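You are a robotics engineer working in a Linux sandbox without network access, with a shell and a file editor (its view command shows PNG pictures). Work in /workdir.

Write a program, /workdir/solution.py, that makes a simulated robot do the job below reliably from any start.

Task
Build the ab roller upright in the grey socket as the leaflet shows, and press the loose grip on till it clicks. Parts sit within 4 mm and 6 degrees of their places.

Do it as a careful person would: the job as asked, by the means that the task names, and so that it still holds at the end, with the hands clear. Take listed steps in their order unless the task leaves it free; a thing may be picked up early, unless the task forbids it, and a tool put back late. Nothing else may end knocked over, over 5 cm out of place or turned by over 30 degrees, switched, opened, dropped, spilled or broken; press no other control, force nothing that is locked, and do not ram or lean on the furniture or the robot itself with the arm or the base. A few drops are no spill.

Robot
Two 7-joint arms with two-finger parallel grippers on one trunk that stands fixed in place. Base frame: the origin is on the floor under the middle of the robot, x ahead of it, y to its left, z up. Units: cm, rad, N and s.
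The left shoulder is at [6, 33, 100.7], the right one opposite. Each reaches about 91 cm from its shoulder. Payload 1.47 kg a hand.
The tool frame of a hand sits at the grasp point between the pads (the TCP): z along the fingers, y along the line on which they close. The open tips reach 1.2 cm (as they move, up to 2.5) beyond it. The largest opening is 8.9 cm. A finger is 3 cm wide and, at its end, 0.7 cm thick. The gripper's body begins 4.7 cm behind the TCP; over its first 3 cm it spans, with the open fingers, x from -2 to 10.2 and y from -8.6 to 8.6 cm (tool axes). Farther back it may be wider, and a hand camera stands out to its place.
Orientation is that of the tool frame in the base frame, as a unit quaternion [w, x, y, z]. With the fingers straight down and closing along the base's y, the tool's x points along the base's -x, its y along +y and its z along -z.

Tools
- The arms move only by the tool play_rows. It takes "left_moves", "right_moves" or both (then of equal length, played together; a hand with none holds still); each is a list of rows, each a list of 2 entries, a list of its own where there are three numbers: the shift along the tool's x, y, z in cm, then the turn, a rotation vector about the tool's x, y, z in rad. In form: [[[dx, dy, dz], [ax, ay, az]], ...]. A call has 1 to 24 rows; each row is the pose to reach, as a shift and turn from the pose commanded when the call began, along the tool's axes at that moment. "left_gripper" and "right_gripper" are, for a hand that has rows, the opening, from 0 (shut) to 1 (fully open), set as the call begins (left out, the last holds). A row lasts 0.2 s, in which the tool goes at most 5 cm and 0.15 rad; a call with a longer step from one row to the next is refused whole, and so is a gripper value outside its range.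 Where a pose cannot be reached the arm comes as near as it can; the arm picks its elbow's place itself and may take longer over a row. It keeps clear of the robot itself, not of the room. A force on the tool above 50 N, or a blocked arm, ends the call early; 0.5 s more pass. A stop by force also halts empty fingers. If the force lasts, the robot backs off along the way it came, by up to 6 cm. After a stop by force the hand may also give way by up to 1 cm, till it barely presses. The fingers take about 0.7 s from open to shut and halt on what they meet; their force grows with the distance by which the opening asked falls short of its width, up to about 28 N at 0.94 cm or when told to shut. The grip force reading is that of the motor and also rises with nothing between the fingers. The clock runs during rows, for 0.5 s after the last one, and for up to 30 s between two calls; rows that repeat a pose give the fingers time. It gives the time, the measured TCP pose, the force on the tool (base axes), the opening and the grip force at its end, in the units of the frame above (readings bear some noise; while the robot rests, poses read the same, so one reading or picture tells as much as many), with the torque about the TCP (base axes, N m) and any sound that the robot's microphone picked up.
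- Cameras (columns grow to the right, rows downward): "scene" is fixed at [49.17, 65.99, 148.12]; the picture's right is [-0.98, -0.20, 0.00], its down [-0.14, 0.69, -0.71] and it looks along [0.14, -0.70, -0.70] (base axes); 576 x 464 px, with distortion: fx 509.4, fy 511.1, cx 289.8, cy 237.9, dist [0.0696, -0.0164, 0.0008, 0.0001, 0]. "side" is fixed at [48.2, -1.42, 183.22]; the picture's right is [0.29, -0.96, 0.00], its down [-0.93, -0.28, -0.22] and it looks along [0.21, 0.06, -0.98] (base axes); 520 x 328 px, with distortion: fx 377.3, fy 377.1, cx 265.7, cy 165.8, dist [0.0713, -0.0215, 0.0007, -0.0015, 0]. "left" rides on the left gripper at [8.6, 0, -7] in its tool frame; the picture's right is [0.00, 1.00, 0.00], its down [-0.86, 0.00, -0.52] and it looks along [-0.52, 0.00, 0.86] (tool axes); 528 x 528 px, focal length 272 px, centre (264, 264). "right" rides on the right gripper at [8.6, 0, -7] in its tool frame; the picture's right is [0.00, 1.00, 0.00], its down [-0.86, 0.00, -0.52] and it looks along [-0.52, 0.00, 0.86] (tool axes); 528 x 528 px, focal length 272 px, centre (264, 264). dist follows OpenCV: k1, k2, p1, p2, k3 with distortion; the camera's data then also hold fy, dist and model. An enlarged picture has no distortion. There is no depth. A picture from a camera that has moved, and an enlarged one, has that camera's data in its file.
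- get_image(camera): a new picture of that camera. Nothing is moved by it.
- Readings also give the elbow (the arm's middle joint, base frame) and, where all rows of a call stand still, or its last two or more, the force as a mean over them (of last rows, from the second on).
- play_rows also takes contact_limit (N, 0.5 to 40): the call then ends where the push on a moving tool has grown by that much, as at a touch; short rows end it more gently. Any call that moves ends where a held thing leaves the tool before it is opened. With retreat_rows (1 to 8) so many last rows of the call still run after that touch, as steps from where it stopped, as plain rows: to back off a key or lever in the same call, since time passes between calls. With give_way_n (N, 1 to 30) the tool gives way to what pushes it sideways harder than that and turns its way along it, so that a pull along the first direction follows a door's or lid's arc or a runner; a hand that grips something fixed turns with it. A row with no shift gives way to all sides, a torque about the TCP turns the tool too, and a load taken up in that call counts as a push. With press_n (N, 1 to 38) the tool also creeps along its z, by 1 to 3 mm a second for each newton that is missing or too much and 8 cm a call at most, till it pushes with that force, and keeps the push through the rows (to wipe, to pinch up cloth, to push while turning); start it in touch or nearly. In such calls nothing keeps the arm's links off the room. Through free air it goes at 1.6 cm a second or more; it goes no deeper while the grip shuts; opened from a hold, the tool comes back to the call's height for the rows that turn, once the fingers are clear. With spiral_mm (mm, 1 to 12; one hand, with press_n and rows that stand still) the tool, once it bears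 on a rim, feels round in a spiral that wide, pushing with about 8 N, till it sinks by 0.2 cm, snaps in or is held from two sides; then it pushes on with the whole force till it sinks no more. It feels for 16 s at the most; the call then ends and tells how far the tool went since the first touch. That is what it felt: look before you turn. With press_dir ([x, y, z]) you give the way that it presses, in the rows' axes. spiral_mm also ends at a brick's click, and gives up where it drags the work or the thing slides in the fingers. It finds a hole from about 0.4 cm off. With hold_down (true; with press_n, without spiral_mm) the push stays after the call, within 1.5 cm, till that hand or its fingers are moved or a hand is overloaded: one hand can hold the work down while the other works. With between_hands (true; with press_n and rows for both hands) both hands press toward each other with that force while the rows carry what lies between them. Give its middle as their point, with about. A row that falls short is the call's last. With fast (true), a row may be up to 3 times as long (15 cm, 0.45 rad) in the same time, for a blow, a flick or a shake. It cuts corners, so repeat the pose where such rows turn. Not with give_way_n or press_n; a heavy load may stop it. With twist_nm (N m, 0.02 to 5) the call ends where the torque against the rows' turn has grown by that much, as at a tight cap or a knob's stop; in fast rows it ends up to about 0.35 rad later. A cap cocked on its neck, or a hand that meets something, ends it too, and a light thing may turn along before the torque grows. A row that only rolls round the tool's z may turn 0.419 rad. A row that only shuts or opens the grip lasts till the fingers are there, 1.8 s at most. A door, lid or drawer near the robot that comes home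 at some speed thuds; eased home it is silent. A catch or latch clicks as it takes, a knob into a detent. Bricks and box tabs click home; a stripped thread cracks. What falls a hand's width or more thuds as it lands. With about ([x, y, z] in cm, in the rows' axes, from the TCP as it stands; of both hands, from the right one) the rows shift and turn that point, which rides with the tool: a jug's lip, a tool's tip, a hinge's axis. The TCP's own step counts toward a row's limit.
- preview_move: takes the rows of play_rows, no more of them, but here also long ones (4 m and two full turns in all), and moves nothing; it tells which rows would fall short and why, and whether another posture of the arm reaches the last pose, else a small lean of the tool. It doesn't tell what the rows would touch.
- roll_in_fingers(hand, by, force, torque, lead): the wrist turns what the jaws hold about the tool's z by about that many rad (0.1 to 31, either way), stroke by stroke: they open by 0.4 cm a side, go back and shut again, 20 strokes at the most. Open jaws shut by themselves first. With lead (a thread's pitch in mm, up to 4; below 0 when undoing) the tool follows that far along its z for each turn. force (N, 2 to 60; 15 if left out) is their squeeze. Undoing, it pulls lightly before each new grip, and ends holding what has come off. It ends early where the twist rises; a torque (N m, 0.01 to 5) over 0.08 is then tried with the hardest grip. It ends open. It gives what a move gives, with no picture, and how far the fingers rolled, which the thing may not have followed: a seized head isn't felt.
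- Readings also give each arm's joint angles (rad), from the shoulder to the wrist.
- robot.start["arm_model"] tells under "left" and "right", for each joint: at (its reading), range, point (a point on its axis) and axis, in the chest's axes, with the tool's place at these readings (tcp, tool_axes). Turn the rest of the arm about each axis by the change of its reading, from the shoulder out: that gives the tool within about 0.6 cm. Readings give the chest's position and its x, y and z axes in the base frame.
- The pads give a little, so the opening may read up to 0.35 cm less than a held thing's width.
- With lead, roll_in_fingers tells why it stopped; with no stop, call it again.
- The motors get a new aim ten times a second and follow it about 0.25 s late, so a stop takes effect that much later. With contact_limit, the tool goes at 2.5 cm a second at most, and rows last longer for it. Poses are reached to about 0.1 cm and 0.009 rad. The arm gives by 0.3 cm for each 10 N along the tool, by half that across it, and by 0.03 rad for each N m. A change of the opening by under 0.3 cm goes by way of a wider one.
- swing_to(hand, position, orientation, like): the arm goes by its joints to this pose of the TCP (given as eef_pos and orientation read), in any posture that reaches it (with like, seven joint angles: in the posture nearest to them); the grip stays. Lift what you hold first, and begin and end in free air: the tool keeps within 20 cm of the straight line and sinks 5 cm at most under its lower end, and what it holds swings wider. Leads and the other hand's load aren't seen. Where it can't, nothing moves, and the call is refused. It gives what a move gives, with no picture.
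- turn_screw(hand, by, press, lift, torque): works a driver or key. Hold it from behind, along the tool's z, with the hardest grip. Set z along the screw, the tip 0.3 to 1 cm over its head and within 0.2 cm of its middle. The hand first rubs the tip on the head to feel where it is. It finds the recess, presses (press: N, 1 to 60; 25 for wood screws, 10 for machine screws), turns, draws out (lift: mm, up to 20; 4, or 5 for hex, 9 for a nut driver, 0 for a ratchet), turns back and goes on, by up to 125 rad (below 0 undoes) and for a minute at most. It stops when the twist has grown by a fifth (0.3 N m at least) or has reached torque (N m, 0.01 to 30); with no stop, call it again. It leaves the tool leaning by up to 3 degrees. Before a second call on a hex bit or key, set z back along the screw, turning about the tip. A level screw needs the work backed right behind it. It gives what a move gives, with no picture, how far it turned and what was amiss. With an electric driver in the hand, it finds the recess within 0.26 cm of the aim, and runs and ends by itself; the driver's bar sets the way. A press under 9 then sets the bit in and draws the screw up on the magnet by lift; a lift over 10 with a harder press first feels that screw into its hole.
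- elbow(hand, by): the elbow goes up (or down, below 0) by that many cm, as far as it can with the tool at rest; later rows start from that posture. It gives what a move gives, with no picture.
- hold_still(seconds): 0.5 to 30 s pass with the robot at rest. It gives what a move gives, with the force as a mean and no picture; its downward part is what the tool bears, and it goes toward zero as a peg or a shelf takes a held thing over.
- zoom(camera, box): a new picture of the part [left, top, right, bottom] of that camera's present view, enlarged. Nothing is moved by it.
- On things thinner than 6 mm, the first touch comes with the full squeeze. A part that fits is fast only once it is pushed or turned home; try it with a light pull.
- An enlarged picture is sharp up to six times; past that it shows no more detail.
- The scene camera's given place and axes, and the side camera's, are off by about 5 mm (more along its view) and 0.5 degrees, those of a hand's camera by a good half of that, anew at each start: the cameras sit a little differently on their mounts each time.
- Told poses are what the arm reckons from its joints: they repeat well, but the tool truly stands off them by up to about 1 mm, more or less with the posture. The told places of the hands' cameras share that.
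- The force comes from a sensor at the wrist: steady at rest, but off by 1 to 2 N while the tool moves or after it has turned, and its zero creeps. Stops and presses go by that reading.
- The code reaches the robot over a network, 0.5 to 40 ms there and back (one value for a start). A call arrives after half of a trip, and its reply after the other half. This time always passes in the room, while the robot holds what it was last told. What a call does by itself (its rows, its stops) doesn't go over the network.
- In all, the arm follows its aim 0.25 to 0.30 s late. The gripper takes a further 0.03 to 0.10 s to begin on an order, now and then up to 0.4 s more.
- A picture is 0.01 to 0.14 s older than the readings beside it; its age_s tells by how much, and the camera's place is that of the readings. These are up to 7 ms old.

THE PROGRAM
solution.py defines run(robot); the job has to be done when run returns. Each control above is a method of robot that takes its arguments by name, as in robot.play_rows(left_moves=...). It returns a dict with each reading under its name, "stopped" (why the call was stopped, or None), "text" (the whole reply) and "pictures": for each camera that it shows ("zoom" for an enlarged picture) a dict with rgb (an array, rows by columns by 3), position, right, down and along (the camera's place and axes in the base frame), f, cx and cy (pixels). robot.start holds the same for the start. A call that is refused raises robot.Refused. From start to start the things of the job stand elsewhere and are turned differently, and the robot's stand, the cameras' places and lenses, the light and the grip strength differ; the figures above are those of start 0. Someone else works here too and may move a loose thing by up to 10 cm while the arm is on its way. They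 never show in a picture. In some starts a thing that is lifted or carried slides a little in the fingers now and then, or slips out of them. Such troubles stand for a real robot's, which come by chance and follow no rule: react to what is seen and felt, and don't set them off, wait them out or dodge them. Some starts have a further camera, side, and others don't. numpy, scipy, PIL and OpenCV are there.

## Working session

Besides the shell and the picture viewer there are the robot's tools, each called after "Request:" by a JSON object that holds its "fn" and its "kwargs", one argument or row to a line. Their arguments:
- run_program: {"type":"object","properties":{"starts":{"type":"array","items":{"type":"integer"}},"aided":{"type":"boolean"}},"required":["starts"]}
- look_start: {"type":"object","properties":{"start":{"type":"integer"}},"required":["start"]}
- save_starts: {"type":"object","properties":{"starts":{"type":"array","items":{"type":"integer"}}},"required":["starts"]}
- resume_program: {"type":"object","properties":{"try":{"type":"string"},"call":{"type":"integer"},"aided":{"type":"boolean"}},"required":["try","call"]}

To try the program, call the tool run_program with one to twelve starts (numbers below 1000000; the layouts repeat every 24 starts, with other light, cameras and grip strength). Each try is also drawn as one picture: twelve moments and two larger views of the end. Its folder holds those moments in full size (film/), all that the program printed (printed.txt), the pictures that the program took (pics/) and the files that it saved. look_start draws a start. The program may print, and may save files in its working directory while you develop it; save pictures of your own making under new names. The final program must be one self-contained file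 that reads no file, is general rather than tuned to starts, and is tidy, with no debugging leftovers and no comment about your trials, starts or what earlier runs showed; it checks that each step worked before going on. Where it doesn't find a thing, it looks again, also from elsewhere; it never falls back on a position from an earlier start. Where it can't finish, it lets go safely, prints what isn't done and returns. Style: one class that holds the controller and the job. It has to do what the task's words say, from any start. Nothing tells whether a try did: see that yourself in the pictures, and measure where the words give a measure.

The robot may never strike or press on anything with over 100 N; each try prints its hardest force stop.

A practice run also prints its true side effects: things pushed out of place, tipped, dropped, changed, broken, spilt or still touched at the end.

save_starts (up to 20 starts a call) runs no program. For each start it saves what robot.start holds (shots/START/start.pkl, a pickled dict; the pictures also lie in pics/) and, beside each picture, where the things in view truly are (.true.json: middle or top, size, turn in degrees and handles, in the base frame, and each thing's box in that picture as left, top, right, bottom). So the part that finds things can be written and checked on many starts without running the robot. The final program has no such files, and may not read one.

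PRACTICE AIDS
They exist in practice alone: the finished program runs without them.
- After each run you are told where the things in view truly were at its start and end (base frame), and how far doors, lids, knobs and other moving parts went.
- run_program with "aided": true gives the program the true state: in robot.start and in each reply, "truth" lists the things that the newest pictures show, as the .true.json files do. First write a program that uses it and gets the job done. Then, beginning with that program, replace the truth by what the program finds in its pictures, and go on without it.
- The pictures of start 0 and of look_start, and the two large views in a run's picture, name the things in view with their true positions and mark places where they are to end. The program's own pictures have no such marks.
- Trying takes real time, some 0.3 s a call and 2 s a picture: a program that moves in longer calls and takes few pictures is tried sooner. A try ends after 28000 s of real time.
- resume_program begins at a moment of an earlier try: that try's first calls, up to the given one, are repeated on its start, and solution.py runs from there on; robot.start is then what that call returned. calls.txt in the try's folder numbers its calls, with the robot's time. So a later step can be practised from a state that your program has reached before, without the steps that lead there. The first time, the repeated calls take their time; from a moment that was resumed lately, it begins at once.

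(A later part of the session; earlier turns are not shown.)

```bash
cd /workdir && sed -n 420,800p dev/main.py
```

```text
            seen = visible(view, points)
            points, normals = points[seen], normals[seen]
            tried.append(len(points))
            if len(points):
                offset, found, scale = find_edges(view, colour, points, normals, search)
                rows += list(np.c_[normals, np.cross(points - pivot, normals), offset,
                                   np.hypot(0.5 / scale, 0.015), np.full(len(points), i)][found])
        if len(rows) < 12:
            return Bag(kind=kind, pose=pose, support=0.0)
        rows = np.array(rows)
        jacobian, (offset, noise, source) = rows[:, :6], rows[:, 6:].T
        width, change = np.maximum(2 * noise, search / 3), np.zeros(6)
        for _ in range(5):
            weight = 0.25 / (width ** 2 + (offset - jacobian @ change) ** 2)
            change = np.linalg.solve(jacobian.T @ (jacobian * weight[:, None]) + prior,
                                     jacobian.T @ (weight * offset) - prior @ total)
        total += change
        pose, pivot = shifted(turned(pose, change[3:], pivot), change[:3]), pivot + change[:3]
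    agrees = np.abs(offset - jacobian @ change) < np.maximum(3 * noise, 0.1)
    support = min((agrees[source == i].sum() / n for i, n in enumerate(tried) if n >= 20), default=0.0)
    return Bag(kind=kind, pose=pose, support=support)


def spun(part, angle):
    """The part, turned about its own axis."""
    return Bag(kind=part.kind, pose=part.pose @ make_pose(0, rotation(UP * angle)), support=part.support)


def with_spokes(view, wheel):
    """A wheel that lies alone, turned the least way that lays its x along a spoke."""
    angles = np.radians(np.arange(360))
    points = carry(wheel.pose, np.linspace(3, 5.6, 6)[:, None, None] * heading(angles) + 1.5 * UP)
    blue = shows(view, "blue", project(view, points))
    return spun(wheel, np.angle((blue * np.exp(5j * angles)).sum()) / 5)


def with_upper_spokes(view, wheel, below):
    """The same for a wheel on the stack, seen along the axle; below is the part that it lies on."""
    angles, radii = np.radians(np.arange(0, 360, 0.5)), np.linspace(3, 5.1, 6)[:, None]
    points = carry(wheel.pose, radii[..., None] * heading(angles) + 2.6 * UP)
    blue = shows(view, "blue", project(view, points))
    telling = visible(view, points.reshape(-1, 3)).reshape(blue.shape)

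    def spokes(angle):
        return np.abs(radii * np.sin(wrap(angles - angle, SPOKE_PITCH))) < 0.45

    if below.kind == "wheel":
        telling &= ~spokes(azimuth((inv(wheel.pose) @ below.pose)[:3, 0]))
    turns = np.radians(np.arange(-36, 36, 0.5))
    return spun(wheel, max(turns, key=lambda angle: (spokes(angle) == blue)[telling].sum() - abs(angle)))


def fit_disc(views, kind, at):
    """Fits a ring or wheel that is seen toward a place: flat on the table, or else however it lies."""
    height, size = KINDS[kind].height, KINDS[kind].size

    def guess(tilt, toward):
        axes = rotation(tilt * heading(toward))
        centre = on_level(views[0], project(views[0], at),
                          TABLE.z + size * np.sin(tilt) + height / 2 * np.cos(tilt))
        return make_pose(centre - axes[:, 2] * height / 2, axes)

    best = fit(views, kind, guess(0, 0), (3, 3, 0.001), 0.0001, reach=size / 4)
    slanted = [guess(tilt, toward) for tilt, toward in product((0.4, 0.9, 1.4), np.arange(6) * np.pi / 3)]
    for pose in [make_pose(at - UP * height / 2)] + slanted:
        if best.support > 0.85:
            break
        part = fit(views, kind, pose, reach=1 + size / 6)
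        rests = -1 < surface(part)[:, 2].min() - TABLE.z < 4
        edge_on = kind == "wheel" and abs(unit(views[0].eye - middle(part)) @ part.pose[:3, 2]) < 0.25
        if part.support > best.support + 0.08 and rests and not edge_on:
            best = part
    if slant(best.pose) > np.pi / 2:
        best.pose = flipped(best)
    return with_spokes(views[0], best) if kind == "wheel" else best


def lying_pose(at, direction):
    """The pose of a red grip that lies level with its middle at a place."""
    return make_pose(at - 5.25 * direction, np.c_[-UP, np.cross(UP, direction), direction])


def rod_contrast(view, axle):
    """How much the picture differs along the axle's steel rod from what lies beside it."""
    line = carry(axle.pose, np.linspace(12, AXLE_LENGTH - 1, 24)[:, None] * UP)
    across = unit(np.cross(axle.pose[:3, 2], view.eye - line))
    offsets = np.array([-1.5, 1.5, -0.5, -0.25, 0, 0.25, 0.5])[:, None, None]
    strip = sample(view.rgb, project(view, line + offsets * across))
    difference = np.minimum(norm(strip[2:] - strip[0], axis=-1), norm(strip[2:] - strip[1], axis=-1))
    return np.median(difference.max(0) / (norm(strip[:2], axis=-1).mean(0) + 0.01))


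def find_plates(view):
    """The socket's rough pose, with its x along the length of the plate, for each wooden plate in a view."""
    top = TABLE.z + PLATE_HEIGHT
    for points in patches(view, view.masks["wood"], top, 70):
        centre, sides, angle = cv2.minAreaRect(points[:, :2].astype(np.float32))
        if 10 < min(sides) and max(sides) < 17.5:
            length = np.radians(angle) + (np.pi / 2 if sides[0] < sides[1] else 0)
            yield make_pose((*centre, top), rotation(UP * (wrap(length + np.pi / 2, np.pi) - np.pi / 2)))


def find_parts(view, covered, with_axle):
    """All loose parts in a picture, leaving out the covered pixels."""
    parts = []
    for kind, least in (("ring", 2.0), ("wheel", 25)):
        level = TABLE.z + 0.8 * KINDS[kind].height
        for points in patches(view, view.masks[KINDS[kind].colour] & ~covered, level, least):
            centre, radius = cv2.minEnclosingCircle(points[:, :2].astype(np.float32))
            if radius < 1.8 * KINDS[kind].size:
                parts.append(fit_disc([view], kind, np.array([*centre, level])))
    for points in patches(view, view.masks["red"] & ~covered, TABLE.z + 2.5, 7):
        centre = points.mean(0)
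        length = unit(np.r_[np.linalg.eigh(np.cov(points[:, :2].T))[1][:, 1], 0])
        away = unit((centre - view.eye) * (1, 1, 0))
        nearest = centre + away * ((points - centre) @ away).min()
        standing = Bag(kind="grip", pose=make_pose(on_level(view, project(view, nearest), TABLE.z) + 2 * away))
        guesses = [fit([view], "grip", pose, (2, 2, 0.2), 0.02) for pose in (standing.pose, flipped(standing))]
        guesses += [fit([view], "grip", lying_pose(centre, way), (2, 2, 1), (0.1, 0.1, 0.3))
                    for way in (length, -length)]
        part = max(guesses, key=lambda guess: guess.support)
        axle = Bag(kind="axle", pose=flipped(part), support=part.support)
        parts.append(axle if with_axle and slant(part.pose) > 0.7 and rod_contrast(view, axle) > 0.2 else part)
    for part in parts:
        in_sight = visible(view, carry(part.pose, outline(part.kind, carry(inv(part.pose), view.eye))[0]))
        part.support *= min(1, in_sight.mean() / 0.8)
    return [part for part in parts if over_table(middle(part))]


# ---------------------------------------------------------------- the job

class RollerBuilder:
    """Drives the robot through the leaflet's steps. What goes wrong raises RuntimeError and is tried again."""

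    def __init__(self, robot):
        self.robot = robot
        self.troubles = (RuntimeError, robot.Refused)
        self.readings = dict(robot.start)
        self.arms, self.cameras = {}, {}
        for hand in SIDE:
            model, picture = robot.start["arm_model"][hand], robot.start["pictures"][hand]
            self.arms[hand] = Bag(base=robot.start["chest position"], at=np.array(model["at"]),
                                  point=np.array(model["point"]), axis=unit(model["axis"]),
                                  range=np.array(model["range"]),
                                  tool=make_pose(model["tcp"], np.array(model["tool_axes"]).T))
            self.cameras[hand] = Bag(mount=MOUNT, gain=np.ones(3), width=picture["rgb"].shape[1],
                                     f=picture["f"], centre=np.array([picture["cx"], picture["cy"]]))
        self.sockets = {}        # the socket's pose as each hand has measured it
        self.fixtures = {}       # the socket on its plate, and the axle's rest
        self.screens = []        # what hides things from the cameras, besides the hands
        self.stack = []          # the parts that are built in
        self.loose = []          # the other parts, where they were last seen
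        self.held = None         # the part in a hand, with its pose in the tool frame
        self.bringer = None      # the hand that has left a part at the socket which is not yet checked
        self.clicked = False

    # ------------------------------------------------------------ readings and plain moves

    def take_in(self, reply):
        """Keeps a reply's readings and listens for the grip's click."""
        self.readings.update(reply)
        self.clicked |= any(sound in str(reply.get("heard")) for sound in ("snap", "click"))
        return reply

    def tool(self, hand):
        w, x, y, z = self.readings[hand + "_orientation"]
        return make_pose(self.readings[hand + "_eef_pos"], Rotation.from_quat([x, y, z, w]).as_matrix())

    def opening(self, hand):
        return float(np.clip(self.readings[hand + "_grip_width"], 0, WIDEST))

    def joints(self, hand):
        return np.array(self.readings[hand + "_joint angles"])

    def bearing(self, hand, point):
        """The azimuth from the hand's shoulder to a point."""
        return azimuth(np.asarray(point) - self.arms[hand].base - self.arms[hand].point[0])

    def move(self, hand, *poses, step=2.5, opening=None, limit=None):
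        """Takes the tool along straight legs, a step a row, or until it feels a push of limit newtons.

        Returns why it was stopped, or None.
        """
        path, options = between([self.tool(hand), *poses], step), {}
        if limit is None:
            path.append(path[-1])
        else:
            options["contact_limit"] = limit
        if opening is not None:
            options[hand + "_gripper"] = opening / WIDEST
        for chunk in np.array_split(np.array(path), -(-len(path) // 24)):
            rows = [[row[:3, 3].tolist(), rotation_vector(row).tolist()] for row in inv(self.tool(hand)) @ chunk]
            reply = self.take_in(self.robot.play_rows(**{hand + "_moves": rows}, **options))
            if reply["stopped"]:
                return reply["stopped"]
        return None

    def set_fingers(self, hand, opening):
        rows = [[[0, 0, 0], [0, 0, 0]]] * 4
        self.take_in(self.robot.play_rows(**{hand + "_moves": rows, hand + "_gripper": opening / WIDEST}))

    # ------------------------------------------------------------ keeping clear

    def obstacles(self, without=None):
        parts = [part for part in (*self.fixtures.values(), *self.stack, *self.loose) if part is not without]
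        return np.concatenate([surface(part) for part in parts] + [[(TABLE.back, 0, TABLE.z)]])

    def hand_clearance(self, pose, opening, points):
        """The room between the hand and the points or, for all but the fingertips, the table."""
        boxes = hand_boxes(opening)
        local = carry(inv(pose), points)
        near = local[(np.abs(local - (2.5, 0, -8)) < (11.5, 12, 14)).all(1)]
        return min(3.0, box_distance(boxes, near), headroom(carry(pose, box_corners(boxes[4:]))))

    def arm_clearance(self, hand, joints, points):
        """The room between the wrist and forearm and the points or the table."""
        tool, at, _ = forward(self.arms[hand], joints)
        wrist = carry(tool, (0, 0, -24.7))
        room = np.inf
        for a, b, radius in ((carry(tool, (0, 0, -20)), wrist, 4.5), (wrist, at[5], 5.0), (at[5], at[3], 5.0)):
            line = np.linspace(a, b, 8)
            to_table = np.hypot((TABLE.front - line[:, 0]).clip(0), (line[:, 2] - TABLE.z).clip(0))
            room = min(room, np.r_[to_table, segment_distance(a, b, points)].min() - radius)
        return room

    def reaches(self, hand, pose, opening, points, room):
        """Whether the arm can hold the tool at a pose with so much room."""
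        if self.hand_clearance(pose, opening, points) < room:
            return False
        joints = inverse(self.arms[hand], pose)
        return joints is not None and joints[3] > 0.6 and self.arm_clearance(hand, joints, points) > room

    def travel(self, hand, goal, opening=None, preferred=()):
        """Takes the hand, with what it holds, to a pose by the first way that is clear."""
        start, points = self.tool(hand), self.obstacles()
        tree = cKDTree(points)
        held = self.held if self.held and self.held.hand == hand else None
        width = self.opening(hand) if opening is None else opening

        def room(pose):
            least = self.hand_clearance(pose, width, points)
            if held:
                load = carry(pose, surface(held))
                least = min(least, tree.query(load, distance_upper_bound=4)[0].min(), headroom(load))
            return least

        def passable(way, widening):
            joints = self.joints(hand)
            for pose in between([start, *way], 2.0):
                if room(pose) < min(2.0, *(least + widening * distance(pose, end) for end, least in ends)):
                    return False
                joints = inverse(self.arms[hand], pose, joints)
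                if joints is None or self.arm_clearance(hand, joints, points) < 0:
                    return False
            return True

        ends = [(end, room(end) - 0.2) for end in (start, goal)]
        ways = [*preferred, [goal]]
        for z in max(start[2, 3], goal[2, 3]) + np.array([0, 4, 8, 14, 22]):
            over_start, over_goal = (shifted(pose, UP * (z - pose[2, 3])) for pose in (start, goal))
            ways += [[over_start, goal], [over_goal, goal], [over_start, over_goal, goal]]
        ways += [[shifted(start, UP * a), self.home(hand), shifted(goal, UP * b), goal]
                 for a, b in product((0, 8, 16), repeat=2)]
        way = next((way for widening, way in product((0.15, 0), ways) if passable(way, widening)), None)
        if way is None:
            raise RuntimeError(f"the {hand} hand has no clear way")
        stopped = self.move(hand, *way, opening=opening, step=2.0 if held else 3.0)
        if held:
            self.check_hold()
        if stopped or distance(self.tool(hand), goal) > 1.5:
            raise RuntimeError(f"the {hand} hand did not arrive ({stopped or 'it fell short'})")

    def home(self, hand):
        """Where the hand waits, with a view of its half of the table."""
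        return make_pose((44, 29 * SIDE[hand], TABLE.z + 33), leaning(-0.1 * SIDE[hand], 0.66))

    def swing_home(self, hand):
        """Takes a hand that is in free air home, with its elbow up."""
        home = self.home(hand)
        x, y, z, w = Rotation.from_matrix(home[:3, :3]).as_quat().tolist()
        self.take_in(self.robot.swing_to(hand=hand, position=home[:3, 3].tolist(), orientation=[w, x, y, z],
                                         like=inverse(self.arms[hand], home).tolist()))

    def go_home(self, hand):
        """Takes an empty hand home from anywhere, and opens it."""
        home = self.home(hand)
        if distance(self.tool(hand), home) > 1:
            self.travel(hand, home)
        if np.abs(inverse(self.arms[hand], home) - self.joints(hand)).max() > 0.35:
            self.swing_home(hand)
        if self.opening(hand) < WIDEST - 0.2:
            self.set_fingers(hand, WIDEST)

    # ------------------------------------------------------------ looking

    def picture(self, hand):
        return self.take_in(self.robot.get_image(camera=hand))["pictures"][hand]

    def look(self, hand, part=None):
        """A view from the hand's camera; enlarged to a part, if one is given."""
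        camera = self.cameras[hand]
        pose = self.tool(hand) @ camera.mount
        picture = None
        if part:
            ball = middle(part) + (KINDS[part.kind].size + 2) * unit(list(product((-1, 0, 1), repeat=3)))
            pixels = project(Bag(pose=pose, f=camera.f, centre=camera.centre), ball).clip(0, camera.width)
            side = int(max(np.ptp(pixels, axis=0).max(), camera.width / 5))
            corner = ((pixels.min(0) + pixels.max(0) - side) / 2).clip(0, camera.width - side).astype(int)
            if side < 0.85 * camera.width:
                reply = self.robot.zoom(camera=hand, box=np.r_[corner, corner + side].tolist())
                picture = self.take_in(reply)["pictures"]["zoom"]
        view = make_view(picture or self.picture(hand), pose, camera.gain)
        view.screens = self.screens + [(inv(self.tool(h)), hand_boxes(self.opening(h))[:-2]) for h in SIDE]
        return view

    def aim_camera(self, hand, at, away, slope, toward=None):
        """Brings the camera to look at a point, along an azimuth and sloping from straight down."""
        points = self.obstacles()
        overhang = [surface(part) for part in self.stack if part.kind == "wheel" and part.pose[2, 3] > at[2]]
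        toward = self.bearing(hand, at) if toward is None else toward
        for farther, flatter in ((0, 0), (4, 0), (0, 0.25), (4, -0.2), (9, 0), (4, 0.5), (14, 0.2), (6, 0.75)):
            sight = leaning(toward, slope + flatter)[:, 2]
            eye = at - (away + farther) * sight
            facing = self.bearing(hand, eye)
            facing += np.clip(wrap(toward - facing) * np.sin(slope + flatter) / 2, -0.45, 0.45)
            axes = leaning(facing, np.arctan2(sight @ heading(facing), -sight[2]) + CAMERA_LEAN - 0.2)
            pose = make_pose(eye - axes @ MOUNT[:3, 3], axes)
            if (all(segment_distance(eye, at, wheel).min() > 1.5 for wheel in overhang)
                    and self.reaches(hand, pose, WIDEST, points, 2.0)):
                self.travel(hand, pose, WIDEST)
                return
        raise RuntimeError(f"the {hand} camera finds no place to look from")

    def calibrate(self, hand):
        """Finds the camera's colour cast on the table, and its true seat from the open fingers."""
        camera = self.cameras[hand]
        for ahead, aside in ((16, 4), (10, 12), (20, -6), (24, 14)):
            self.move(hand, shifted(self.home(hand), (ahead, aside * SIDE[hand], -4)), opening=WIDEST)
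            picture = self.picture(hand)
            pixels = picture["rgb"][100:300:4, ::4].reshape(-1, 3).astype(float)
            light = pixels.min(1)
            low, high = np.percentile(light, (45, 85))
            table = np.median(pixels[(light >= low) & (light <= high)], axis=0)
            camera.gain = table.mean() / table
            fingers = fit([make_view(picture, MOUNT, camera.gain)], "fingers", np.eye(4), 0.3, 0.003, MOUNT, 0.9)
            if fingers.support > 0.8:
                camera.mount = inv(fingers.pose) @ MOUNT
                return
        raise RuntimeError(f"the {hand} camera does not show the fingers")

    def loose_parts(self, view):
        """The parts in a view that are not yet built in."""
        covered = np.zeros(view.rgb.shape[:2], np.uint8)
        for part in self.stack:
            pixels = project(view, surface(part)).clip(-5000, 5000).astype(np.int32)
            cv2.fillConvexPoly(covered, cv2.convexHull(pixels), 1)
        return find_parts(view, cv2.dilate(covered, np.ones((15, 15), np.uint8)) > 0, not self.stack)

    def note(self, parts):
        """Adds parts to the known ones; of two sightings of one part the better one stays."""
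        kept = []
        for part in sorted(self.loose + parts, key=lambda part: -part.support):
            if not any(same_part(part, other) for other in kept):
                kept.append(part)
        self.loose = kept

    def survey(self):
        """Looks over the table afresh, with both hands at home."""
        for hand in SIDE:
            self.go_home(hand)
        self.loose = []
        self.note([part for hand in SIDE for part in self.loose_parts(self.look(hand))])

    def search(self):
        """Views of the table from one more place after another."""
        for (x, y), hand in product(((62, 12), (78, 16), (60, 44), (78, 44)), ("right", "left")):
            self.go_home(OTHER[hand])
            with suppress(RuntimeError):
                self.aim_camera(hand, np.array([x, y * SIDE[hand] - 5, TABLE.z]), 38, 0.15)
                yield self.look(hand)
```

```bash
cd /workdir && sed -n 800,1250p dev/main.py
```

```text
    def find_socket(self, views):
        """Finds the socket on its plate, and lets each hand measure it from close above."""
        plate = next((plate for view in chain(views, self.search()) for plate in find_plates(view)), None)
        if plate is None:
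            raise RuntimeError("the socket is nowhere to be seen")
        self.fixtures["socket"] = Bag(kind="socket", pose=plate)
        for hand in SIDE:
            self.go_home(OTHER[hand])
            for away, slope in ((17, 0.05), (21, 0.2), (25, 0.35)):
                self.aim_camera(hand, carry(plate, 5 * UP), away, slope)
                view = self.look(hand)
                socket = fit([view], "socket", next(find_plates(view), plate), (2, 2, 0.1), 0.001)
                socket = fit([self.look(hand, socket)], "socket", socket.pose, (1, 1, 0.1), 0.001, reach=0.4)
                if socket.support > 0.7:
                    break
            else:
                raise RuntimeError("the socket could not be measured")
            self.sockets[hand], self.fixtures["socket"] = socket.pose, socket
        self.screens = [(inv(socket.pose), SOCKET_BOX)]

    def locate(self, kind):
        """Finds the loose part of a kind that is nearest to the socket, and measures it."""
        self.survey()
        for view in chain([None], self.search()):
            if view:
                self.note(self.loose_parts(view))
            sightings = sorted((part for part in self.loose if part.kind == kind and part.support > 0.1),
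                               key=lambda part: (part.support < 0.5, distance(part.pose, self.sockets["left"])))
            for sighting in sightings:
                with suppress(RuntimeError):
                    return self.measure(sighting)
        raise RuntimeError(f"no loose {kind} is to be seen")

    def measure(self, sighting):
        """Looks closely at a sighted part, from two sides."""
        kind, size = sighting.kind, KINDS[sighting.kind].size
        hand = "left" if middle(sighting)[1] > 0 else "right"
        self.go_home(OTHER[hand])
        self.aim_camera(hand, middle(sighting), 19 + size, 0.0)
        views = [self.look(hand)]
        seen = [part for part in self.loose_parts(views[0]) if part.support > 0.3]
        self.loose = [part for part in self.loose if part is not sighting]
        self.note(seen)
        part = min((part for part in seen if part.kind == kind), default=None,
                   key=lambda part: norm(middle(part) - middle(sighting)))
        if part:
            self.aim_camera(hand, middle(part), 17 + size, 0.4)
            views.append(self.look(hand, part))
            part = fit_disc(views, kind, middle(part)) if kind in DISCS else fit(views, kind, part.pose, reach=1.5)
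        if part is None or part.support < 0.45:
            raise RuntimeError(f"the {kind} cannot be made out")
        if kind == "axle" and "rest" not in self.fixtures:
            under = carry(part.pose, 11.05 * UP)[:2]
            axes = rotation(UP * azimuth(part.pose[:3, 2]))
            self.fixtures["rest"] = Bag(kind="rest", pose=make_pose((*under, TABLE.z), axes))
        self.loose = [other for other in self.loose if not same_part(part, other)] + [part]
        return part

    def find_built_in(self, kind):
        """Looks for the part that a hand has left at the socket. Returns it, or None."""
        hand = self.bringer
        expected = Bag(kind=kind, pose=self.seat(hand))
        self.go_home(OTHER[hand])
        for farther, aside in ((0, 0), (3, 0.5), (6, -0.5)):
            self.aim_camera(hand, middle(expected), 20 + KINDS[kind].size + farther,
                            0.0 if kind == "wheel" else 0.85, self.bearing(hand, middle(expected)) + aside)
            view = self.look(hand, expected)
            part = fit([view], kind, expected.pose, (0.02, 0.02, 2), 0.02, reach=1.2)
            if part.support > 0.55 and part.pose[2, 3] > expected.pose[2, 3] - 1:
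                return with_upper_spokes(view, part, self.stack[-1]) if kind == "wheel" else part
        return None

    # ------------------------------------------------------------ planning a grasp

    def seat(self, hand):
        """Where the next part belongs, as this hand measures it; a wheel with its spokes as in the leaflet."""
        return shifted(self.sockets[hand], UP * sum(KINDS[part.kind].height for part in self.stack))

    def entry(self, hand):
        """The height at which the next part meets the socket's mouth or the axle's tip."""
        return self.sockets[hand][2, 3] + (AXLE_LENGTH if self.stack else KINDS["socket"].height)

    def skew(self, hand, pose):
        """How far the tool is turned out of the upright plane through its arm."""
        return abs(wrap(azimuth(pose[:3, 1]) + np.pi / 2 - self.bearing(hand, pose[:3, 3])))

    def handiest(self, hand, kind, place, grasp):
        """Of the poses in which an upright part looks the same at a place, the easiest for the arm."""
        turns = np.arange(0, 2 * np.pi - 0.01, SPOKE_PITCH if kind == "wheel" else 0.05)
        return min((turned(place, UP * angle, place[:3, 3]) for angle in turns),
                   key=lambda pose: self.skew(hand, pose @ grasp))

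    def grasps(self, hand, part):
        """Poses of the tool in the part's frame that hold it well, each with a cost."""
        def grasp(toward, lean, point, pad):
            axes = leaning(toward, lean)
            return make_pose(point - axes @ pad, axes)

        to_part = part.pose[:3, :3].T
        ahead = azimuth(to_part @ heading(self.bearing(hand, middle(part))))
        corner = (-1.5, 0, fingertip(KINDS[part.kind].width))
        if part.kind == "wheel":
            for gap, off, way, lean in product(range(5), (0, -0.1, 0.1), (-1, 1), (0.52, 0.7)):
                spot = (gap + 0.5) * SPOKE_PITCH + off
                toward = spot + way * np.pi / 2
                point = 7.2 * heading(spot) - (2.1 - 2.8 * lean) * heading(toward) + 0.3 * UP
                yield 2 * abs(off) + 4 * lean, grasp(toward, lean, point, corner)
        elif part.kind == "ring":
            for toward, lean in product(ahead + np.arange(-15, 16) * 0.2, (1.03, 1.2, 0.9, 0.6, 0.2)):
                point = min(2 * lean - 1.7, lean - 0.75) * heading(toward) + 0.1 * UP
                yield 4 * abs(lean - 1.03), grasp(toward, lean, point, corner)
        elif slant(part.pose) < 0.7:
            spot = 13.2 if part.kind == "axle" else 7.0
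            for off, lean in product(np.arange(-6, 7) * 0.2, (1.1, 0.9)):
                yield -2 * lean, grasp(ahead + off, lean, spot * UP, (0, 0, 0.6))
        else:
            spots = (13.2, 15.0, 18.0) if part.kind == "axle" else (7.0, 5.5, 8.5)
            for off, lean, spot, depth in product(np.arange(-3, 4) * 0.25, (1.15, 1.35), spots, (0.7, 1.1, 1.5, 1.9)):
                yield (abs(off) + lean + depth + abs(spot - spots[0]) / 3,
                       grasp(azimuth(to_part @ -UP) + off, lean, spot * UP, (0, 0, depth)))

    def plan_grasp(self, part, built_in):
        """The hand, grasp and opening to take a part with, and the pose to bring it to.

        That is its seat or, where no grasp serves for building it in, a free spot to take it from anew.
        """
        kind, options = KINDS[part.kind], []
        for hand in SIDE:
            for cost, grasp in self.grasps(hand, part):
                pose = part.pose @ grasp
                cost += max(0, -SIDE[hand] * pose[1, 3]) / 8
                cost += self.skew(hand, pose) * (0.3 if slant(part.pose) > 0.7 else 1)
                if carry(pose, box_corners(hand_boxes(kind.width)))[:, 2].min() > TABLE.z:
                    options.append((cost, hand, grasp))
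        options.sort(key=lambda option: option[0])
        points = self.obstacles(without=part)
        points = points[points[:, 2] > surface(part)[:, 2].min() + 0.4]
        out = part.pose[:3, 2] if part.kind == "wheel" else UP
        makeshift = None
        for (opening, room), (_, hand, grasp) in product(((kind.opening, 0.35), (kind.width + 0.8, 0.1)), options):
            if all(self.reaches(hand, shifted(part.pose @ grasp, out * by), opening, points, room) for by in (0, 2.5, 6)):
                seat = self.seat(hand) if built_in else self.handiest(hand, part.kind, self.seat(hand), grasp)
                plan = Bag(hand=hand, grasp=grasp, opening=opening, out=out, seat=seat)
                if built_in or self.can_build_in(hand, seat @ grasp, kind.width):
                    return plan
                makeshift = makeshift or plan
        if makeshift is None or part.kind == "axle":
            raise RuntimeError(f"the {part.kind} lies where no hand can take it")
        makeshift.seat = None
        return makeshift

    def can_build_in(self, hand, seated, opening):
        """Whether the tool can come down along the axle to a pose."""
        seat = self.seat(hand)[2, 3]
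        points = np.concatenate([surface(part) for part in (self.fixtures["socket"], *self.stack)])
        points = points[points[:, 2] > seat + 1]
        return all(self.reaches(hand, shifted(seated, UP * rise), opening, points, 0.1)
                   for rise in np.linspace(0, self.entry(hand) + 3 - seat, 3))

    def free_spot(self, hand):
        """The place on the hand's side of the table that is farthest from everything."""
        spots = np.array(list(product(range(58, 71, 3), SIDE[hand] * np.arange(12, 46, 3))))
        room = cKDTree(self.obstacles()[:, :2]).query(spots)[0]
        return make_pose((*spots[room.argmax()], TABLE.z))

    # ------------------------------------------------------------ handling a part

    def take(self, part, built_in):
        """Closes the fingers on a part, after a last look that it is still there."""
        plan = self.plan_grasp(part, built_in)
        hand, pose = plan.hand, part.pose @ plan.grasp
        pads = carry(pose, box_corners(hand_boxes(plan.opening)[:2]))
        rise = min((surface(part) @ plan.out).max() + 1.5 - (pads @ plan.out).min(), 8)
        self.go_home(OTHER[hand])
        self.travel(hand, shifted(pose, rise * plan.out), plan.opening)
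        view = self.look(hand, part)
        now = fit([view], part.kind, part.pose, (1, 1, 0.001), (0.0001, 0.0001, 0.03), reach=0.8)
        if part.kind == "wheel" and not built_in:
            now = with_spokes(view, now)
        if now.support < 0.4 or distance(now.pose @ plan.grasp, pose) > 1.2:
            raise RuntimeError(f"the {part.kind} is no longer where it was")
        pose = now.pose @ plan.grasp
        if self.move(hand, shifted(pose, (rise - 1) * plan.out), pose, step=0.45, limit=6):
            short = distance(self.tool(hand), pose) > 0.4
            self.move(hand, shifted(self.tool(hand), (rise if short else 0.15) * plan.out))
            if short:
                raise RuntimeError(f"the fingers met something above the {part.kind}")
        self.set_fingers(hand, 0)
        self.held = Bag(kind=part.kind, hand=hand, pose=inv(self.tool(hand)) @ now.pose, seat=plan.seat,
                        origin=None if built_in else now.pose)
        self.check_hold()
        self.loose = [other for other in self.loose if other is not part]
        self.move(hand, shifted(pose, (0.4 if built_in else 5) * UP), step=1.0)
        self.check_hold()

    def holds(self):
        return abs(self.opening(self.held.hand) - KINDS[self.held.kind].width) < 0.7

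    def check_hold(self):
        if not self.holds():
            raise RuntimeError(f"the {self.held.kind} is not in the fingers")

    def held_part(self):
        return Bag(kind=self.held.kind, pose=self.tool(self.held.hand) @ self.held.pose, support=0.0)

    def foot(self):
        """The height of the held part's lower face."""
        return self.held_part().pose[2, 3]

    def see_held(self):
        """Measures how the part sits in the fingers: a disc with the hand's own camera, else with the other."""
        self.check_hold()
        held, part, tool = self.held, self.held_part(), self.tool(self.held.hand)
        camera = held.hand if held.kind in DISCS else OTHER[held.hand]
        view = self.look(camera, part)
        view.pose[:3, 3] += (self.sockets[held.hand] - self.sockets[camera])[:3, 3]
        pads = tool @ make_pose((0, 0, 1.2))
        shift, turn = {"ring": ((0.7, 0.03, 0.7), 0.003),
                       "wheel": ((0.7, 0.2, 0.7), (0.1, 0.3, 0.1))}.get(held.kind, ((2, 0.03, 2), (0.005, 0.3, 0.005)))
        best = part
        for swing, drop in product((0,) if held.kind == "ring" else (0, -0.2, 0.2, -0.45, 0.45), (0, 1.5, 3)):
            guess = shifted(turned(part.pose, tool[:3, 1] * swing, pads[:3, 3]), -drop * UP)
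            seen = fit([view], held.kind, guess, shift, turn, pads, reach=1.2)
            if seen.support > best.support + 0.03:
                best = seen
            if best.support > 0.85:
                break
        if best.support < 0.4:
            raise RuntimeError(f"the {held.kind} cannot be made out in the fingers")
        held.pose = inv(tool) @ best.pose
        if not self.can_build_in(held.hand, held.seat @ inv(held.pose), KINDS[held.kind].width):
            raise RuntimeError(f"the {held.kind} has shifted too far in the fingers")

    def over_seat(self, height, aside=0):
        """The tool's pose that holds the part upright over its seat, with its foot at a height."""
        held = self.held
        return shifted(held.seat @ inv(held.pose), UP * (height - held.seat[2, 3]) + aside)

    def ease_down(self, aside=0):
        """Circles a little on the way down, so that a part that has caught on an edge slides in."""
        poses = [self.over_seat(self.foot() - 0.035 * i, aside + 0.2 * heading(i * np.pi / 3)) for i in range(24)]
        return self.move(self.held.hand, *poses, limit=12)

    def low_ways(self, goal):
        """Ways on which the held part stays low until it is beside the socket, over bare table and far from its edge."""
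        held, part, start = self.held, self.held_part(), self.tool(self.held.hand)
        radius = 8 if held.kind == "wheel" else 2
        around = 13 if any(other.kind == "wheel" for other in self.stack) else 10
        spots = held.seat[:3, 3] + (around + radius) * heading(np.arange(24) * np.pi / 12)
        level = np.array([1, 1, 0])
        others = cKDTree(np.concatenate([surface(other) for other in self.loose] + [[held.seat[:3, 3]]]) * level)
        from_middle = np.abs(spots[:, 0] - (TABLE.front + TABLE.back) / 2)
        crowding = (radius + 4 - others.query(spots * level)[0]).clip(0)
        centre = surface(part).mean(0)
        costs = norm((spots - centre) * level, axis=1) + 1.5 * from_middle + 6 * crowding
        for spot, rise in product(spots[costs.argsort()[:5]], (0, 3, 8)):
            yield [shifted(start, (spot - centre) * level + rise * UP), shifted(goal, spot - held.seat[:3, 3]), goal]

    def thread(self):
        """Brings the held part over the axle, or the axle over the socket, and feels it in."""
        held = self.held
        hand, entry = held.hand, self.entry(held.hand)
        above = self.over_seat(entry + 3)
        self.travel(hand, above, preferred=self.low_ways(above))
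        if held.kind not in DISCS:
            self.aim_camera(OTHER[hand], np.r_[held.seat[:2, 3], entry + 4], 25, 0.95, 0.95 * SIDE[hand])
        self.see_held()
        for aside in [0, 0, *(0.3 * heading(np.arange(4) * np.pi / 2))]:
            self.move(hand, self.over_seat(entry + 2.5, aside), self.over_seat(entry + 0.9, aside), step=1.0)
            self.see_held()
            self.move(hand, self.over_seat(entry + 0.6, aside))
            stopped = self.move(hand, self.over_seat(entry - 2, aside), step=0.15, limit=4)
            if stopped and self.holds():
                stopped = self.ease_down(aside) or self.move(hand, self.over_seat(entry - 2.5), step=0.15, limit=8)
            self.check_hold()
            if not stopped:
                return
            self.move(hand, shifted(self.tool(hand), 3 * UP), step=0.5)
        raise RuntimeError(f"the {held.kind} does not go in")

    def turn_into_line(self):
        """Turns a part that was taken where it is built in about the axle, to how it belongs."""
        held = self.held
        angle = rotation_vector(held.seat @ inv(self.held_part().pose))[2]
        arc = [turned(self.tool(held.hand), UP * a, held.seat[:3, 3]) for a in np.linspace(0, angle, 12)]
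        self.move(held.hand, *arc, limit=12)

    def lower(self):
        """Slides the threaded part down until it is felt to sit."""
        held, catches = self.held, 0
        seat = held.seat[2, 3]
        while self.foot() > seat + 1.0:
            stopped = self.move(held.hand, self.over_seat(max(self.foot() - 6, seat + 0.6)), step=0.45, limit=8)
            self.check_hold()
            if stopped:
                catches += 1
                if self.foot() < seat + 2:
                    return
                if catches > 3 or self.ease_down():
                    raise RuntimeError(f"the {held.kind} sticks on the way down")
        self.move(held.hand, self.over_seat(seat - 0.2), step=0.1, limit=3)

    def press(self):
        """Presses the held grip down, harder each time, until it has clicked."""
        hand = self.held.hand
        for force in (18, 28, 38):
            self.check_hold()
            self.move(hand, shifted(self.tool(hand), -1.2 * UP), step=0.07, limit=force)
            if self.clicked:
                return

    def put_down(self, place):
        """Sets the held part on the table, drawing it off the axle first if it is on it."""
        hand = self.held.hand
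        if norm((self.held_part().pose - self.seat(hand))[:2, 3]) < 2:
            rise = max(self.entry(hand) + 3 - self.foot(), 0)
            self.move(hand, shifted(self.tool(hand), rise * UP), step=0.45, limit=15)
        self.go_home(OTHER[hand])
        pose = place @ inv(self.held.pose)
        self.travel(hand, shifted(pose, 4 * UP))
        self.move(hand, shifted(pose, -0.5 * UP), step=0.2, limit=4)
        self.let_go()

    def let_go(self):
        """Opens the fingers and draws the hand away: upward on the table, backward at the socket."""
        hand, part = self.held.hand, self.held_part()
        self.set_fingers(hand, max(KINDS[part.kind].opening, self.opening(hand)))
        self.held, tool = None, self.tool(hand)
        if norm((part.pose - self.seat(hand))[:2, 3]) < 2.5:
            self.bringer, part.pose = hand, self.seat(hand)
            clear = shifted(tool, UP * (4.0 if part.kind == "wheel" else 0.8))
            way = [clear, shifted(clear, 2 * UP - 7 * unit(tool[:3, 2] * (1, 1, 0)))]
        else:
            way = [shifted(tool, 6 * UP)]
        if self.bringer or surface(part)[:, 2].min() < TABLE.z + 3:
            self.loose.append(part)
        self.move(hand, *way, step=1.0)

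    def free_hand(self):
        """After a trouble: puts the part back where it was taken, if the fingers still hold it."""
        if self.held and self.holds() and self.held.origin is not None:
            self.put_down(self.held.origin)
        elif self.held:
            self.let_go()

    # ------------------------------------------------------------ the steps

    def prepare(self):
        """Calibrates the cameras and finds the socket."""
        for hand in SIDE:
            if self.fixtures:
                self.go_home(hand)
            else:
                self.swing_home(hand)
        for hand in SIDE:
            self.calibrate(hand)
        views = [self.look(hand) for hand in SIDE]
        self.note([part for view in views for part in self.loose_parts(view)])
        self.find_socket(views)
        return True

    def sits_right(self, part):
        off = inv(self.seat(self.bringer)) @ part.pose
        return (abs(off[2, 3]) < 0.4 and slant(off) < 0.07
                and (part.kind != "wheel" or abs(azimuth(off[:3, 0])) < 0.06)
                and (part.kind != "grip" or self.clicked))

    def advance(self):
        """Takes the next step one stage on. Returns whether its part is seen to sit in its place."""
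        kind = STEPS[len(self.stack)]
        self.free_hand()
        part = self.find_built_in(kind) if self.bringer else None
        if part and self.sits_right(part):
            self.stack.append(part)
            self.screens[1:] = [(inv(self.sockets[self.bringer]), ROD_BOX)]
            self.bringer = None
            return True
        if part:
            self.loose = [other for other in self.loose if not same_part(part, other)] + [part]
            self.take(part, built_in=True)
            self.turn_into_line()
        else:
            self.bringer, self.clicked = None, False
            self.take(self.locate(kind), built_in=False)
            held = self.held
            if held.seat is None:
                self.put_down(self.handiest(held.hand, kind, self.free_spot(held.hand), inv(held.pose)))
                return False
            self.thread()
        self.lower()
        if kind == "grip":
            self.press()
        self.let_go()
        return False

    def persist(self, stage):
        """Repeats a stage until it reports success."""
        for _ in range(TRIES):
            try:
                if stage():
                    return True
            except self.troubles as trouble:
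                print(f"Trouble: {trouble}.")
        return False

    def withdraw(self):
        """Sets down whatever is still held and takes both hands home."""
        with suppress(*self.troubles):
            self.free_hand()
        with suppress(*self.troubles):
            if self.held:
                tool = self.tool(self.held.hand)
                self.move(self.held.hand, shifted(tool, UP * (TABLE.z - tool[2, 3])), step=0.3, limit=4)
                self.let_go()
        for hand in SIDE:
            with suppress(*self.troubles):
                self.go_home(hand)

    def run(self):
        going = self.persist(self.prepare)
        while going and len(self.stack) < len(STEPS):
            going = self.persist(self.advance)
        self.withdraw()
        if going:
            print("Done: the roller stands in its socket, and the grip has clicked.")
        else:
            print(f"Not done: {', '.join(STEPS[len(self.stack):])} not built in.")


def run(robot):
    RollerBuilder(robot).run()
```

```bash
cd /workdir && cat dev/wrap.py; cat dev/mk.sh; grep -n "^#17[0-9]\|^#18[0-9]" runs/012_start8/printed.txt | cut -c1-260 | head -40
```

```text
# ======================= development wrapper =======================
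import pickle, sys, time
np.set_printoptions(precision=2, suppress=True, linewidth=220)
class Spy:
    def __init__(s, robot):
        s.r = robot; s.start = robot.start; s.Refused = robot.Refused; s.n = 0; s.truth = robot.start.get('truth') or []
    def hold(s, l):
        h = B.held
        if not h or not l.get('truth'): return ''
        w, x, y, z = l[h.hand + '_orientation']
        T = make_pose(l[h.hand + '_eef_pos'], Rotation.from_quat([x, y, z, w]).as_matrix())
        t = min((t for t in l['truth'] if t['name'].endswith(h.kind)), key=lambda t: norm(T[:3, 3] - t['centre']), default=None)
        return f"IN {carry(inv(T), t['centre']).round(1)} tilt {t['tilt']}" if t else ''
    def __getattr__(s, name):
        def call(**kw):
            s.n += 1
            f = sys._getframe(1); names = []
            while f and len(names) < 4:
                if f.f_code.co_name not in ('run', 'move', '<listcomp>', '<genexpr>', '<module>', 'w') and not f.f_code.co_name.startswith(('_', 'run_')): names.append(f.f_code.co_name)
                f = f.f_back
            l = getattr(s.r, name)(**kw)
            if l.get('truth'): s.truth = l['truth']
            h = kw.get('hand') or ('left' if 'left_moves' in kw else 'right')
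            if 't' in l:
                extra = {k: v for k, v in l.items() if k not in ('t', 'stopped', 'text', 'pictures', 'truth') and not k.startswith(('left_', 'right_', 'chest')) and 'joints allow' not in k and not k.startswith('stopped')}
                print(f'#{s.n}', l['t'], '<'.join(n for n in names[:3] if n not in ('advance', 'persist')), h[0], l[h + '_eef_pos'], 'F', l[h + '_ft_force'], 'M', l[h + '_moment'], 'w', l[h + '_grip_width'], l[h + '_gripper_force'], s.hold(l), ('STOP ' + l['stopped'][8:90].replace('the force on the tool changed by as much as was asked', 'touch')[:60]) if l['stopped'] else '', ('EXTRA ' + str(extra)) if extra else '')
            return l
        return call
_fit = fit
def _desc(p):
    if p.kind == 'fingers': return f'{inv(p.pose)[:3,3]} sup {p.support:.2f}'
    c = carry(p.pose, UP * (AXLE_LENGTH if p.kind == 'axle' else KINDS[p.kind].height) / 2)
    t = min((t for t in SPY.truth if t['name'].endswith(p.kind)), key=lambda t: norm(c - t['centre']), default=None)
    return f'{c} z {p.pose[:3,2]*57.3} yaw {np.degrees(azimuth(p.pose[:3,0])):.0f} sup {p.support:.2f}' + (f" err {c-t['centre']} tilt {t['tilt']} yaw {t['yaw']}" if t else '')
def fit(views, kind, pose, *a, **k):
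    p = _fit(views, kind, pose, *a, **k)
    who = sys._getframe(1).f_code.co_name
    if who not in ('find_parts', '<listcomp>') and (who != 'fit_disc' or len(views) > 1):
        print('   fit', who, kind, 'pic', getattr(views[-1], 'n', '-'), _desc(p))
        v = views[-1]
        if hasattr(v, 'n'):
            im = (v.rgb.clip(0, 1) * 255).astype(np.uint8)[..., ::-1].copy()
            pts = carry(p.pose, outline(kind, carry(inv(p.pose), v.eye))[0])
            for u in project(v, pts[visible(v, pts)]): cv2.circle(im, tuple(np.round(u).astype(int).tolist()), 1, (0, 255, 0), -1)
            cv2.putText(im, f'{v.n} {who} {p.support:.2f}', (4, 16), 0, .6, (0, 255, 255), 2)
            cv2.imwrite(f'f{v.n:03d}.jpg', im)
    return p
class Dbg(RollerBuilder):
    def look(s, hand, *a, **k):
        v = super().look(hand, *a, **k); v.n = SPY.n
        META[v.n] = dict(pose=v.pose, f=v.f, centre=v.centre, hands=v.screens, gain=s.cameras[hand].gain, hand=hand, truth=SPY.truth, stack=list(s.stack), fixtures=dict(s.fixtures), loose=list(s.loose), sockets=dict(s.sockets),
                         held=s.held and Bag(**vars(s.held)), readings={k: v for k, v in s.readings.items() if k not in ('pictures', 'text', 'truth')})
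        return v
    def survey(s):
        v = super().survey()
        print('   survey', '; '.join(f'{p.kind} {middle(p)} {p.support:.2f}' for p in s.loose))
        return v
    def advance(s):
        print('=====', STEPS[len(s.stack)], len(s.stack)); return super().advance()
    def measure(s, p):
        try: p = super().measure(p)
        except RuntimeError as e: print('!! measure', e); raise
        print('   measured', p.kind, _desc(p)); return p
    def sits_right(s, p):
        off = inv(s.seat(s.bringer)) @ p.pose; r = super().sits_right(p)
        print('   sits' if r else '!! sits not', p.kind, off[:3, 3], f'slant {np.degrees(slant(off)):.1f} spin {np.degrees(azimuth(off[:3, 0])):.1f} sup {p.support:.2f}',
              [int(wrap(t['yaw'] + 90, 72)) for t in sorted(SPY.truth, key=lambda t: t['centre'][2]) if 'wheel' in t['name'] and t['centre'][2] > 80])
        return r
META = {}
def run(robot):
    global SPY, B
    SPY = Spy(robot); B = Dbg(SPY)
    try: B.run()
    finally:
        pickle.dump(META, open('meta.pkl', 'wb'))
        print('cpu', round(time.process_time(), 1)); print(' ' * 2500, 'end')
#!/bin/bash
cd /workdir/dev; cat main.py wrap.py $1 > ../solution.py; python -m py_compile ../solution.py; rm -rf ../__pycache__
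193:#170 290.9 travel<aim_camera<measure r [48.48, -41.08, 94.61] F [-0.6, 0.7, -0.5] M [-0.08, 0.0, -0.04] w 8.88 0.0   
194:#172 292.8 travel<aim_camera<measure r [43.51, -40.2, 89.29] F [0.1, 0.7, 0.1] M [-0.06, 0.04, -0.08] w 8.88 0.0   
197:#174 294.6 travel<take r [53.4, -42.06, 88.16] F [0.2, 0.3, -0.2] M [-0.05, 0.0, -0.06] w 5.96 0.0   
199:#176 298.7 take r [53.37, -42.11, 81.25] F [0.0, 0.0, -0.1] M [0.0, -0.01, 0.0] w 5.96 0.1   
200:#177 300.5 set_fingers<take r [53.37, -42.11, 81.27] F [-0.1, 0.1, 0.0] M [-0.01, -0.03, -0.02] w 2.96 28.0   
201:#178 302.2 take r [53.31, -42.07, 86.13] F [-0.2, -0.2, -0.5] M [0.02, -0.02, 0.04] w 2.96 27.4 IN [-1.6 -0.   1.4] tilt 0  
202:#179 304.8 travel<thread r [60.52, -30.15, 90.48] F [-0.5, 2.0, 0.1] M [-0.1, -0.03, -0.17] w 0.0 21.3 IN [-23.4   9.9  -3.7] tilt 142 STOP in row 9 (right hand): the held thing left the tool; the com 
205:#180 306.5 set_fingers<let_go<free_hand r [60.42, -30.52, 90.42] F [-0.1, -0.2, 0.0] M [0.02, 0.0, 0.03] w 6.04 0.1 IN [-116.5   39.7  -34.2] tilt 94  EXTRA {'heard': 'thud, thud, thud, thud'}
206:#181 308.5 let_go<free_hand r [60.43, -30.51, 96.47] F [-0.1, 0.1, -0.1] M [0.0, -0.01, -0.01] w 6.04 0.1   
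207:#182 311.0 travel<go_home<survey r [43.94, -28.99, 106.84] F [-0.6, 0.2, -0.2] M [0.02, -0.04, -0.02] w 6.04 0.2   
208:#183 312.7 swing_home<go_home<survey r [44.03, -29.04, 106.91] F [-0.7, 0.2, -0.2] M [0.03, -0.05, -0.02] w 6.04 0.1   
209:#184 314.4 set_fingers<go_home<survey r [43.97, -28.99, 107.0] F [-0.7, 0.1, -0.5] M [0.04, -0.07, -0.01] w 8.88 0.0   
211:#187 316.4 travel<aim_camera<search r [52.49, -19.74, 101.27] F [-0.8, -0.2, -0.1] M [0.06, -0.04, 0.0] w 8.88 0.1   
212:#189 318.2 travel<go_home<search r [43.93, -29.04, 106.99] F [-0.4, 0.0, -0.6] M [0.04, -0.03, 0.0] w 8.88 0.3   
```

```bash
cd /workdir && ls runs/012_start8 | head -80 | tr '\n' ' '; ls runs/012_start8/film; grep -n "^#17[0-9]\|^#18[0-9]\|^#19[0-9]\|^#20[0-9]\|^#21[0-9]" runs/012_start17/printed.txt | cut -c1-230 | head -60; grep -n "179" runs/012_start8/calls.txt | cut -c1-400
```

```text
calls.txt f011.jpg f012.jpg f015.jpg f016.jpg f023.jpg f025.jpg f031.jpg f033.jpg f042.jpg f049.jpg f051.jpg f066.jpg f068.jpg f073.jpg f075.jpg f085.jpg f093.jpg f095.jpg f101.jpg f103.jpg f112.jpg f120.jpg f122.jpg f128.jpg f130.jpg f139.jpg f147.jpg f149.jpg f155.jpg f157.jpg f165.jpg f173.jpg f175.jpg film film.png meta.pkl pics printed.txt solution.py 00_0s.png
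01_29s.png
02_69s.png
03_93s.png
04_118s.png
05_148s.png
06_214s.png
07_270s.png
08_340s.png
09_423s.png
10_585s.png
11_665s.png
180:#170 285.3 travel<take r [59.93, -38.39, 88.37] F [0.3, -0.1, -0.8] M [-0.01, -0.09, 0.01] w 6.0 0.1   
182:#172 289.3 take r [59.99, -38.39, 81.32] F [0.0, -0.5, 0.1] M [0.04, 0.03, 0.06] w 6.0 0.0   
183:#173 291.5 set_fingers<take r [59.99, -38.38, 81.36] F [0.1, 0.0, 1.0] M [0.05, 0.09, 0.06] w 2.97 27.6   
184:#174 293.3 take r [59.82, -38.38, 86.31] F [-0.2, -0.5, -0.2] M [0.04, 0.01, 0.07] w 2.97 28.3 IN [-1.9 -0.1  1.4] tilt 0  
185:#175 295.8 travel<thread r [65.29, -23.94, 86.35] F [-0.2, 0.5, 0.6] M [0.0, 0.07, -0.02] w 0.0 22.8 IN [-11.3   1.6   1. ] tilt 94 STOP in row 10 (right hand): the held thing left the tool; the co 
188:#176 297.6 set_fingers<let_go<free_hand r [65.3, -24.21, 86.34] F [-0.1, -0.6, 0.4] M [0.05, 0.05, 0.08] w 6.0 0.0 IN [-11.3   1.4   1. ] tilt 94  
189:#177 299.5 let_go<free_hand r [65.3, -24.13, 92.33] F [0.0, -0.5, 0.7] M [0.05, 0.1, 0.06] w 6.0 0.1   
190:#178 302.4 travel<go_home<survey r [44.05, -29.11, 107.02] F [0.2, -0.9, 1.0] M [0.09, 0.12, 0.08] w 6.0 0.0   
191:#179 306.1 swing_home<go_home<survey r [43.99, -29.02, 107.02] F [0.1, -0.2, 0.9] M [0.03, 0.08, 0.02] w 6.0 0.0   
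192:#180 307.9 set_fingers<go_home<survey r [44.0, -29.01, 107.02] F [-0.2, -0.3, 0.9] M [0.03, 0.07, 0.03] w 8.88 0.1   
194:#183 310.3 travel<aim_camera<measure r [55.46, -25.66, 90.45] F [-0.1, -0.9, 1.2] M [0.12, 0.04, 0.05] w 8.88 0.1   
195:#185 312.1 travel<aim_camera<measure r [50.47, -26.75, 86.09] F [-0.1, -0.4, 0.6] M [0.04, 0.05, 0.04] w 8.88 0.1   
198:#187 317.2 travel<take r [61.1, -23.09, 82.07] F [-1.1, -1.9, 0.6] M [0.29, -0.17, 0.05] w 6.0 0.1   
200:#189 320.4 take r [61.06, -23.21, 76.74] F [-0.2, -0.5, -0.1] M [0.07, -0.04, 0.01] w 6.0 0.1   
201:#190 322.2 set_fingers<take r [61.08, -23.17, 76.9] F [0.0, -0.4, 2.6] M [0.08, 0.06, 0.0] w 2.97 28.3   
202:#191 323.9 take r [61.08, -23.12, 81.62] F [-0.3, -0.3, -0.8] M [0.03, -0.05, 0.02] w 2.97 28.2 IN [-1.6 -0.1  1.6] tilt 94  
203:#192 328.8 travel<thread r [62.18, -21.29, 112.0] F [0.0, 0.2, -0.5] M [-0.01, -0.01, -0.01] w 2.97 27.5 IN [-1.1 -0.1  3.5] tilt 65  
204:#193 332.8 travel<thread r [69.93, -6.54, 111.96] F [1.1, 2.1, -1.3] M [-0.01, -0.07, -0.24] w 2.97 28.5 IN [-1.4 -0.   3.4] tilt 20  
205:#194 335.8 travel<aim_camera<thread l [62.57, 8.02, 109.95] F [1.1, 0.0, -0.1] M [-0.02, 0.05, -0.1] w 8.88 0.1 IN [-1.3 -0.1  3.4] tilt 20  
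207:#196 337.8 thread r [69.05, -6.83, 110.59] F [1.3, 1.5, -0.4] M [-0.12, 0.13, -0.13] w 2.97 28.6 IN [-1.4 -0.   3.4] tilt 3  
209:#198 338.9 thread r [68.92, -6.83, 110.27] F [1.3, 1.7, -0.7] M [-0.11, 0.08, -0.16] w 2.97 27.9 IN [-1.4  0.   3.4] tilt 0  
210:#199 343.1 thread r [68.97, -6.96, 107.67] F [-0.1, -0.2, -0.4] M [0.03, 0.02, 0.04] w 2.97 27.7 IN [-1.4  0.   3.4] tilt 0  
211:#200 346.0 lower r [68.92, -6.81, 102.71] F [0.4, 0.0, -0.5] M [0.0, 0.02, 0.0] w 2.97 27.7 IN [-1.4 -0.1  3.4] tilt 0  
212:#201 348.1 lower r [68.94, -6.85, 102.36] F [-0.3, -0.1, 1.1] M [-0.03, -0.07, -0.05] w 2.97 27.6 IN [-1.4 -0.1  3.4] tilt 0 STOP in row 8 (right hand): touch; the  
213:#202 352.2 press r [69.01, -6.85, 102.19] F [-0.7, 0.0, 11.1] M [-0.05, -0.2, -0.07] w 2.97 28.1 IN [-1.5 -0.1  3.4] tilt 0  EXTRA {'heard': 'snap'}
214:#203 354.4 set_fingers<let_go r [69.03, -6.83, 102.16] F [-0.1, -0.1, 0.1] M [-0.01, 0.01, 0.01] w 5.97 0.1 IN [-1.5 -0.   3.2] tilt 0  
215:#204 357.0 let_go r [62.52, -9.45, 104.02] F [0.3, 0.2, -0.1] M [-0.01, 0.01, -0.01] w 5.97 0.0   
217:#205 359.8 travel<go_home<find_built_in l [43.97, 29.06, 106.98] F [0.4, 0.5, 0.1] M [-0.05, 0.06, -0.05] w 8.88 0.0   
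218:#206 361.2 travel<aim_camera<find_built_in r [56.08, -12.22, 105.96] F [-0.3, 0.3, 0.1] M [-0.03, -0.01, -0.06] w 8.88 0.1   
221:#208 363.5 travel<go_home<withdraw r [43.9, -29.0, 107.11] F [0.1, -0.3, 0.7] M [0.04, 0.07, 0.03] w 8.88 0.1   
222:#209 364.8 swing_home<go_home<withdraw r [44.0, -28.97, 107.01] F [-0.1, -0.5, 0.7] M [0.05, 0.05, 0.05] w 8.88 0.1   
106:106 179.8 s play_rows
179:179 304.8 s play_rows
```

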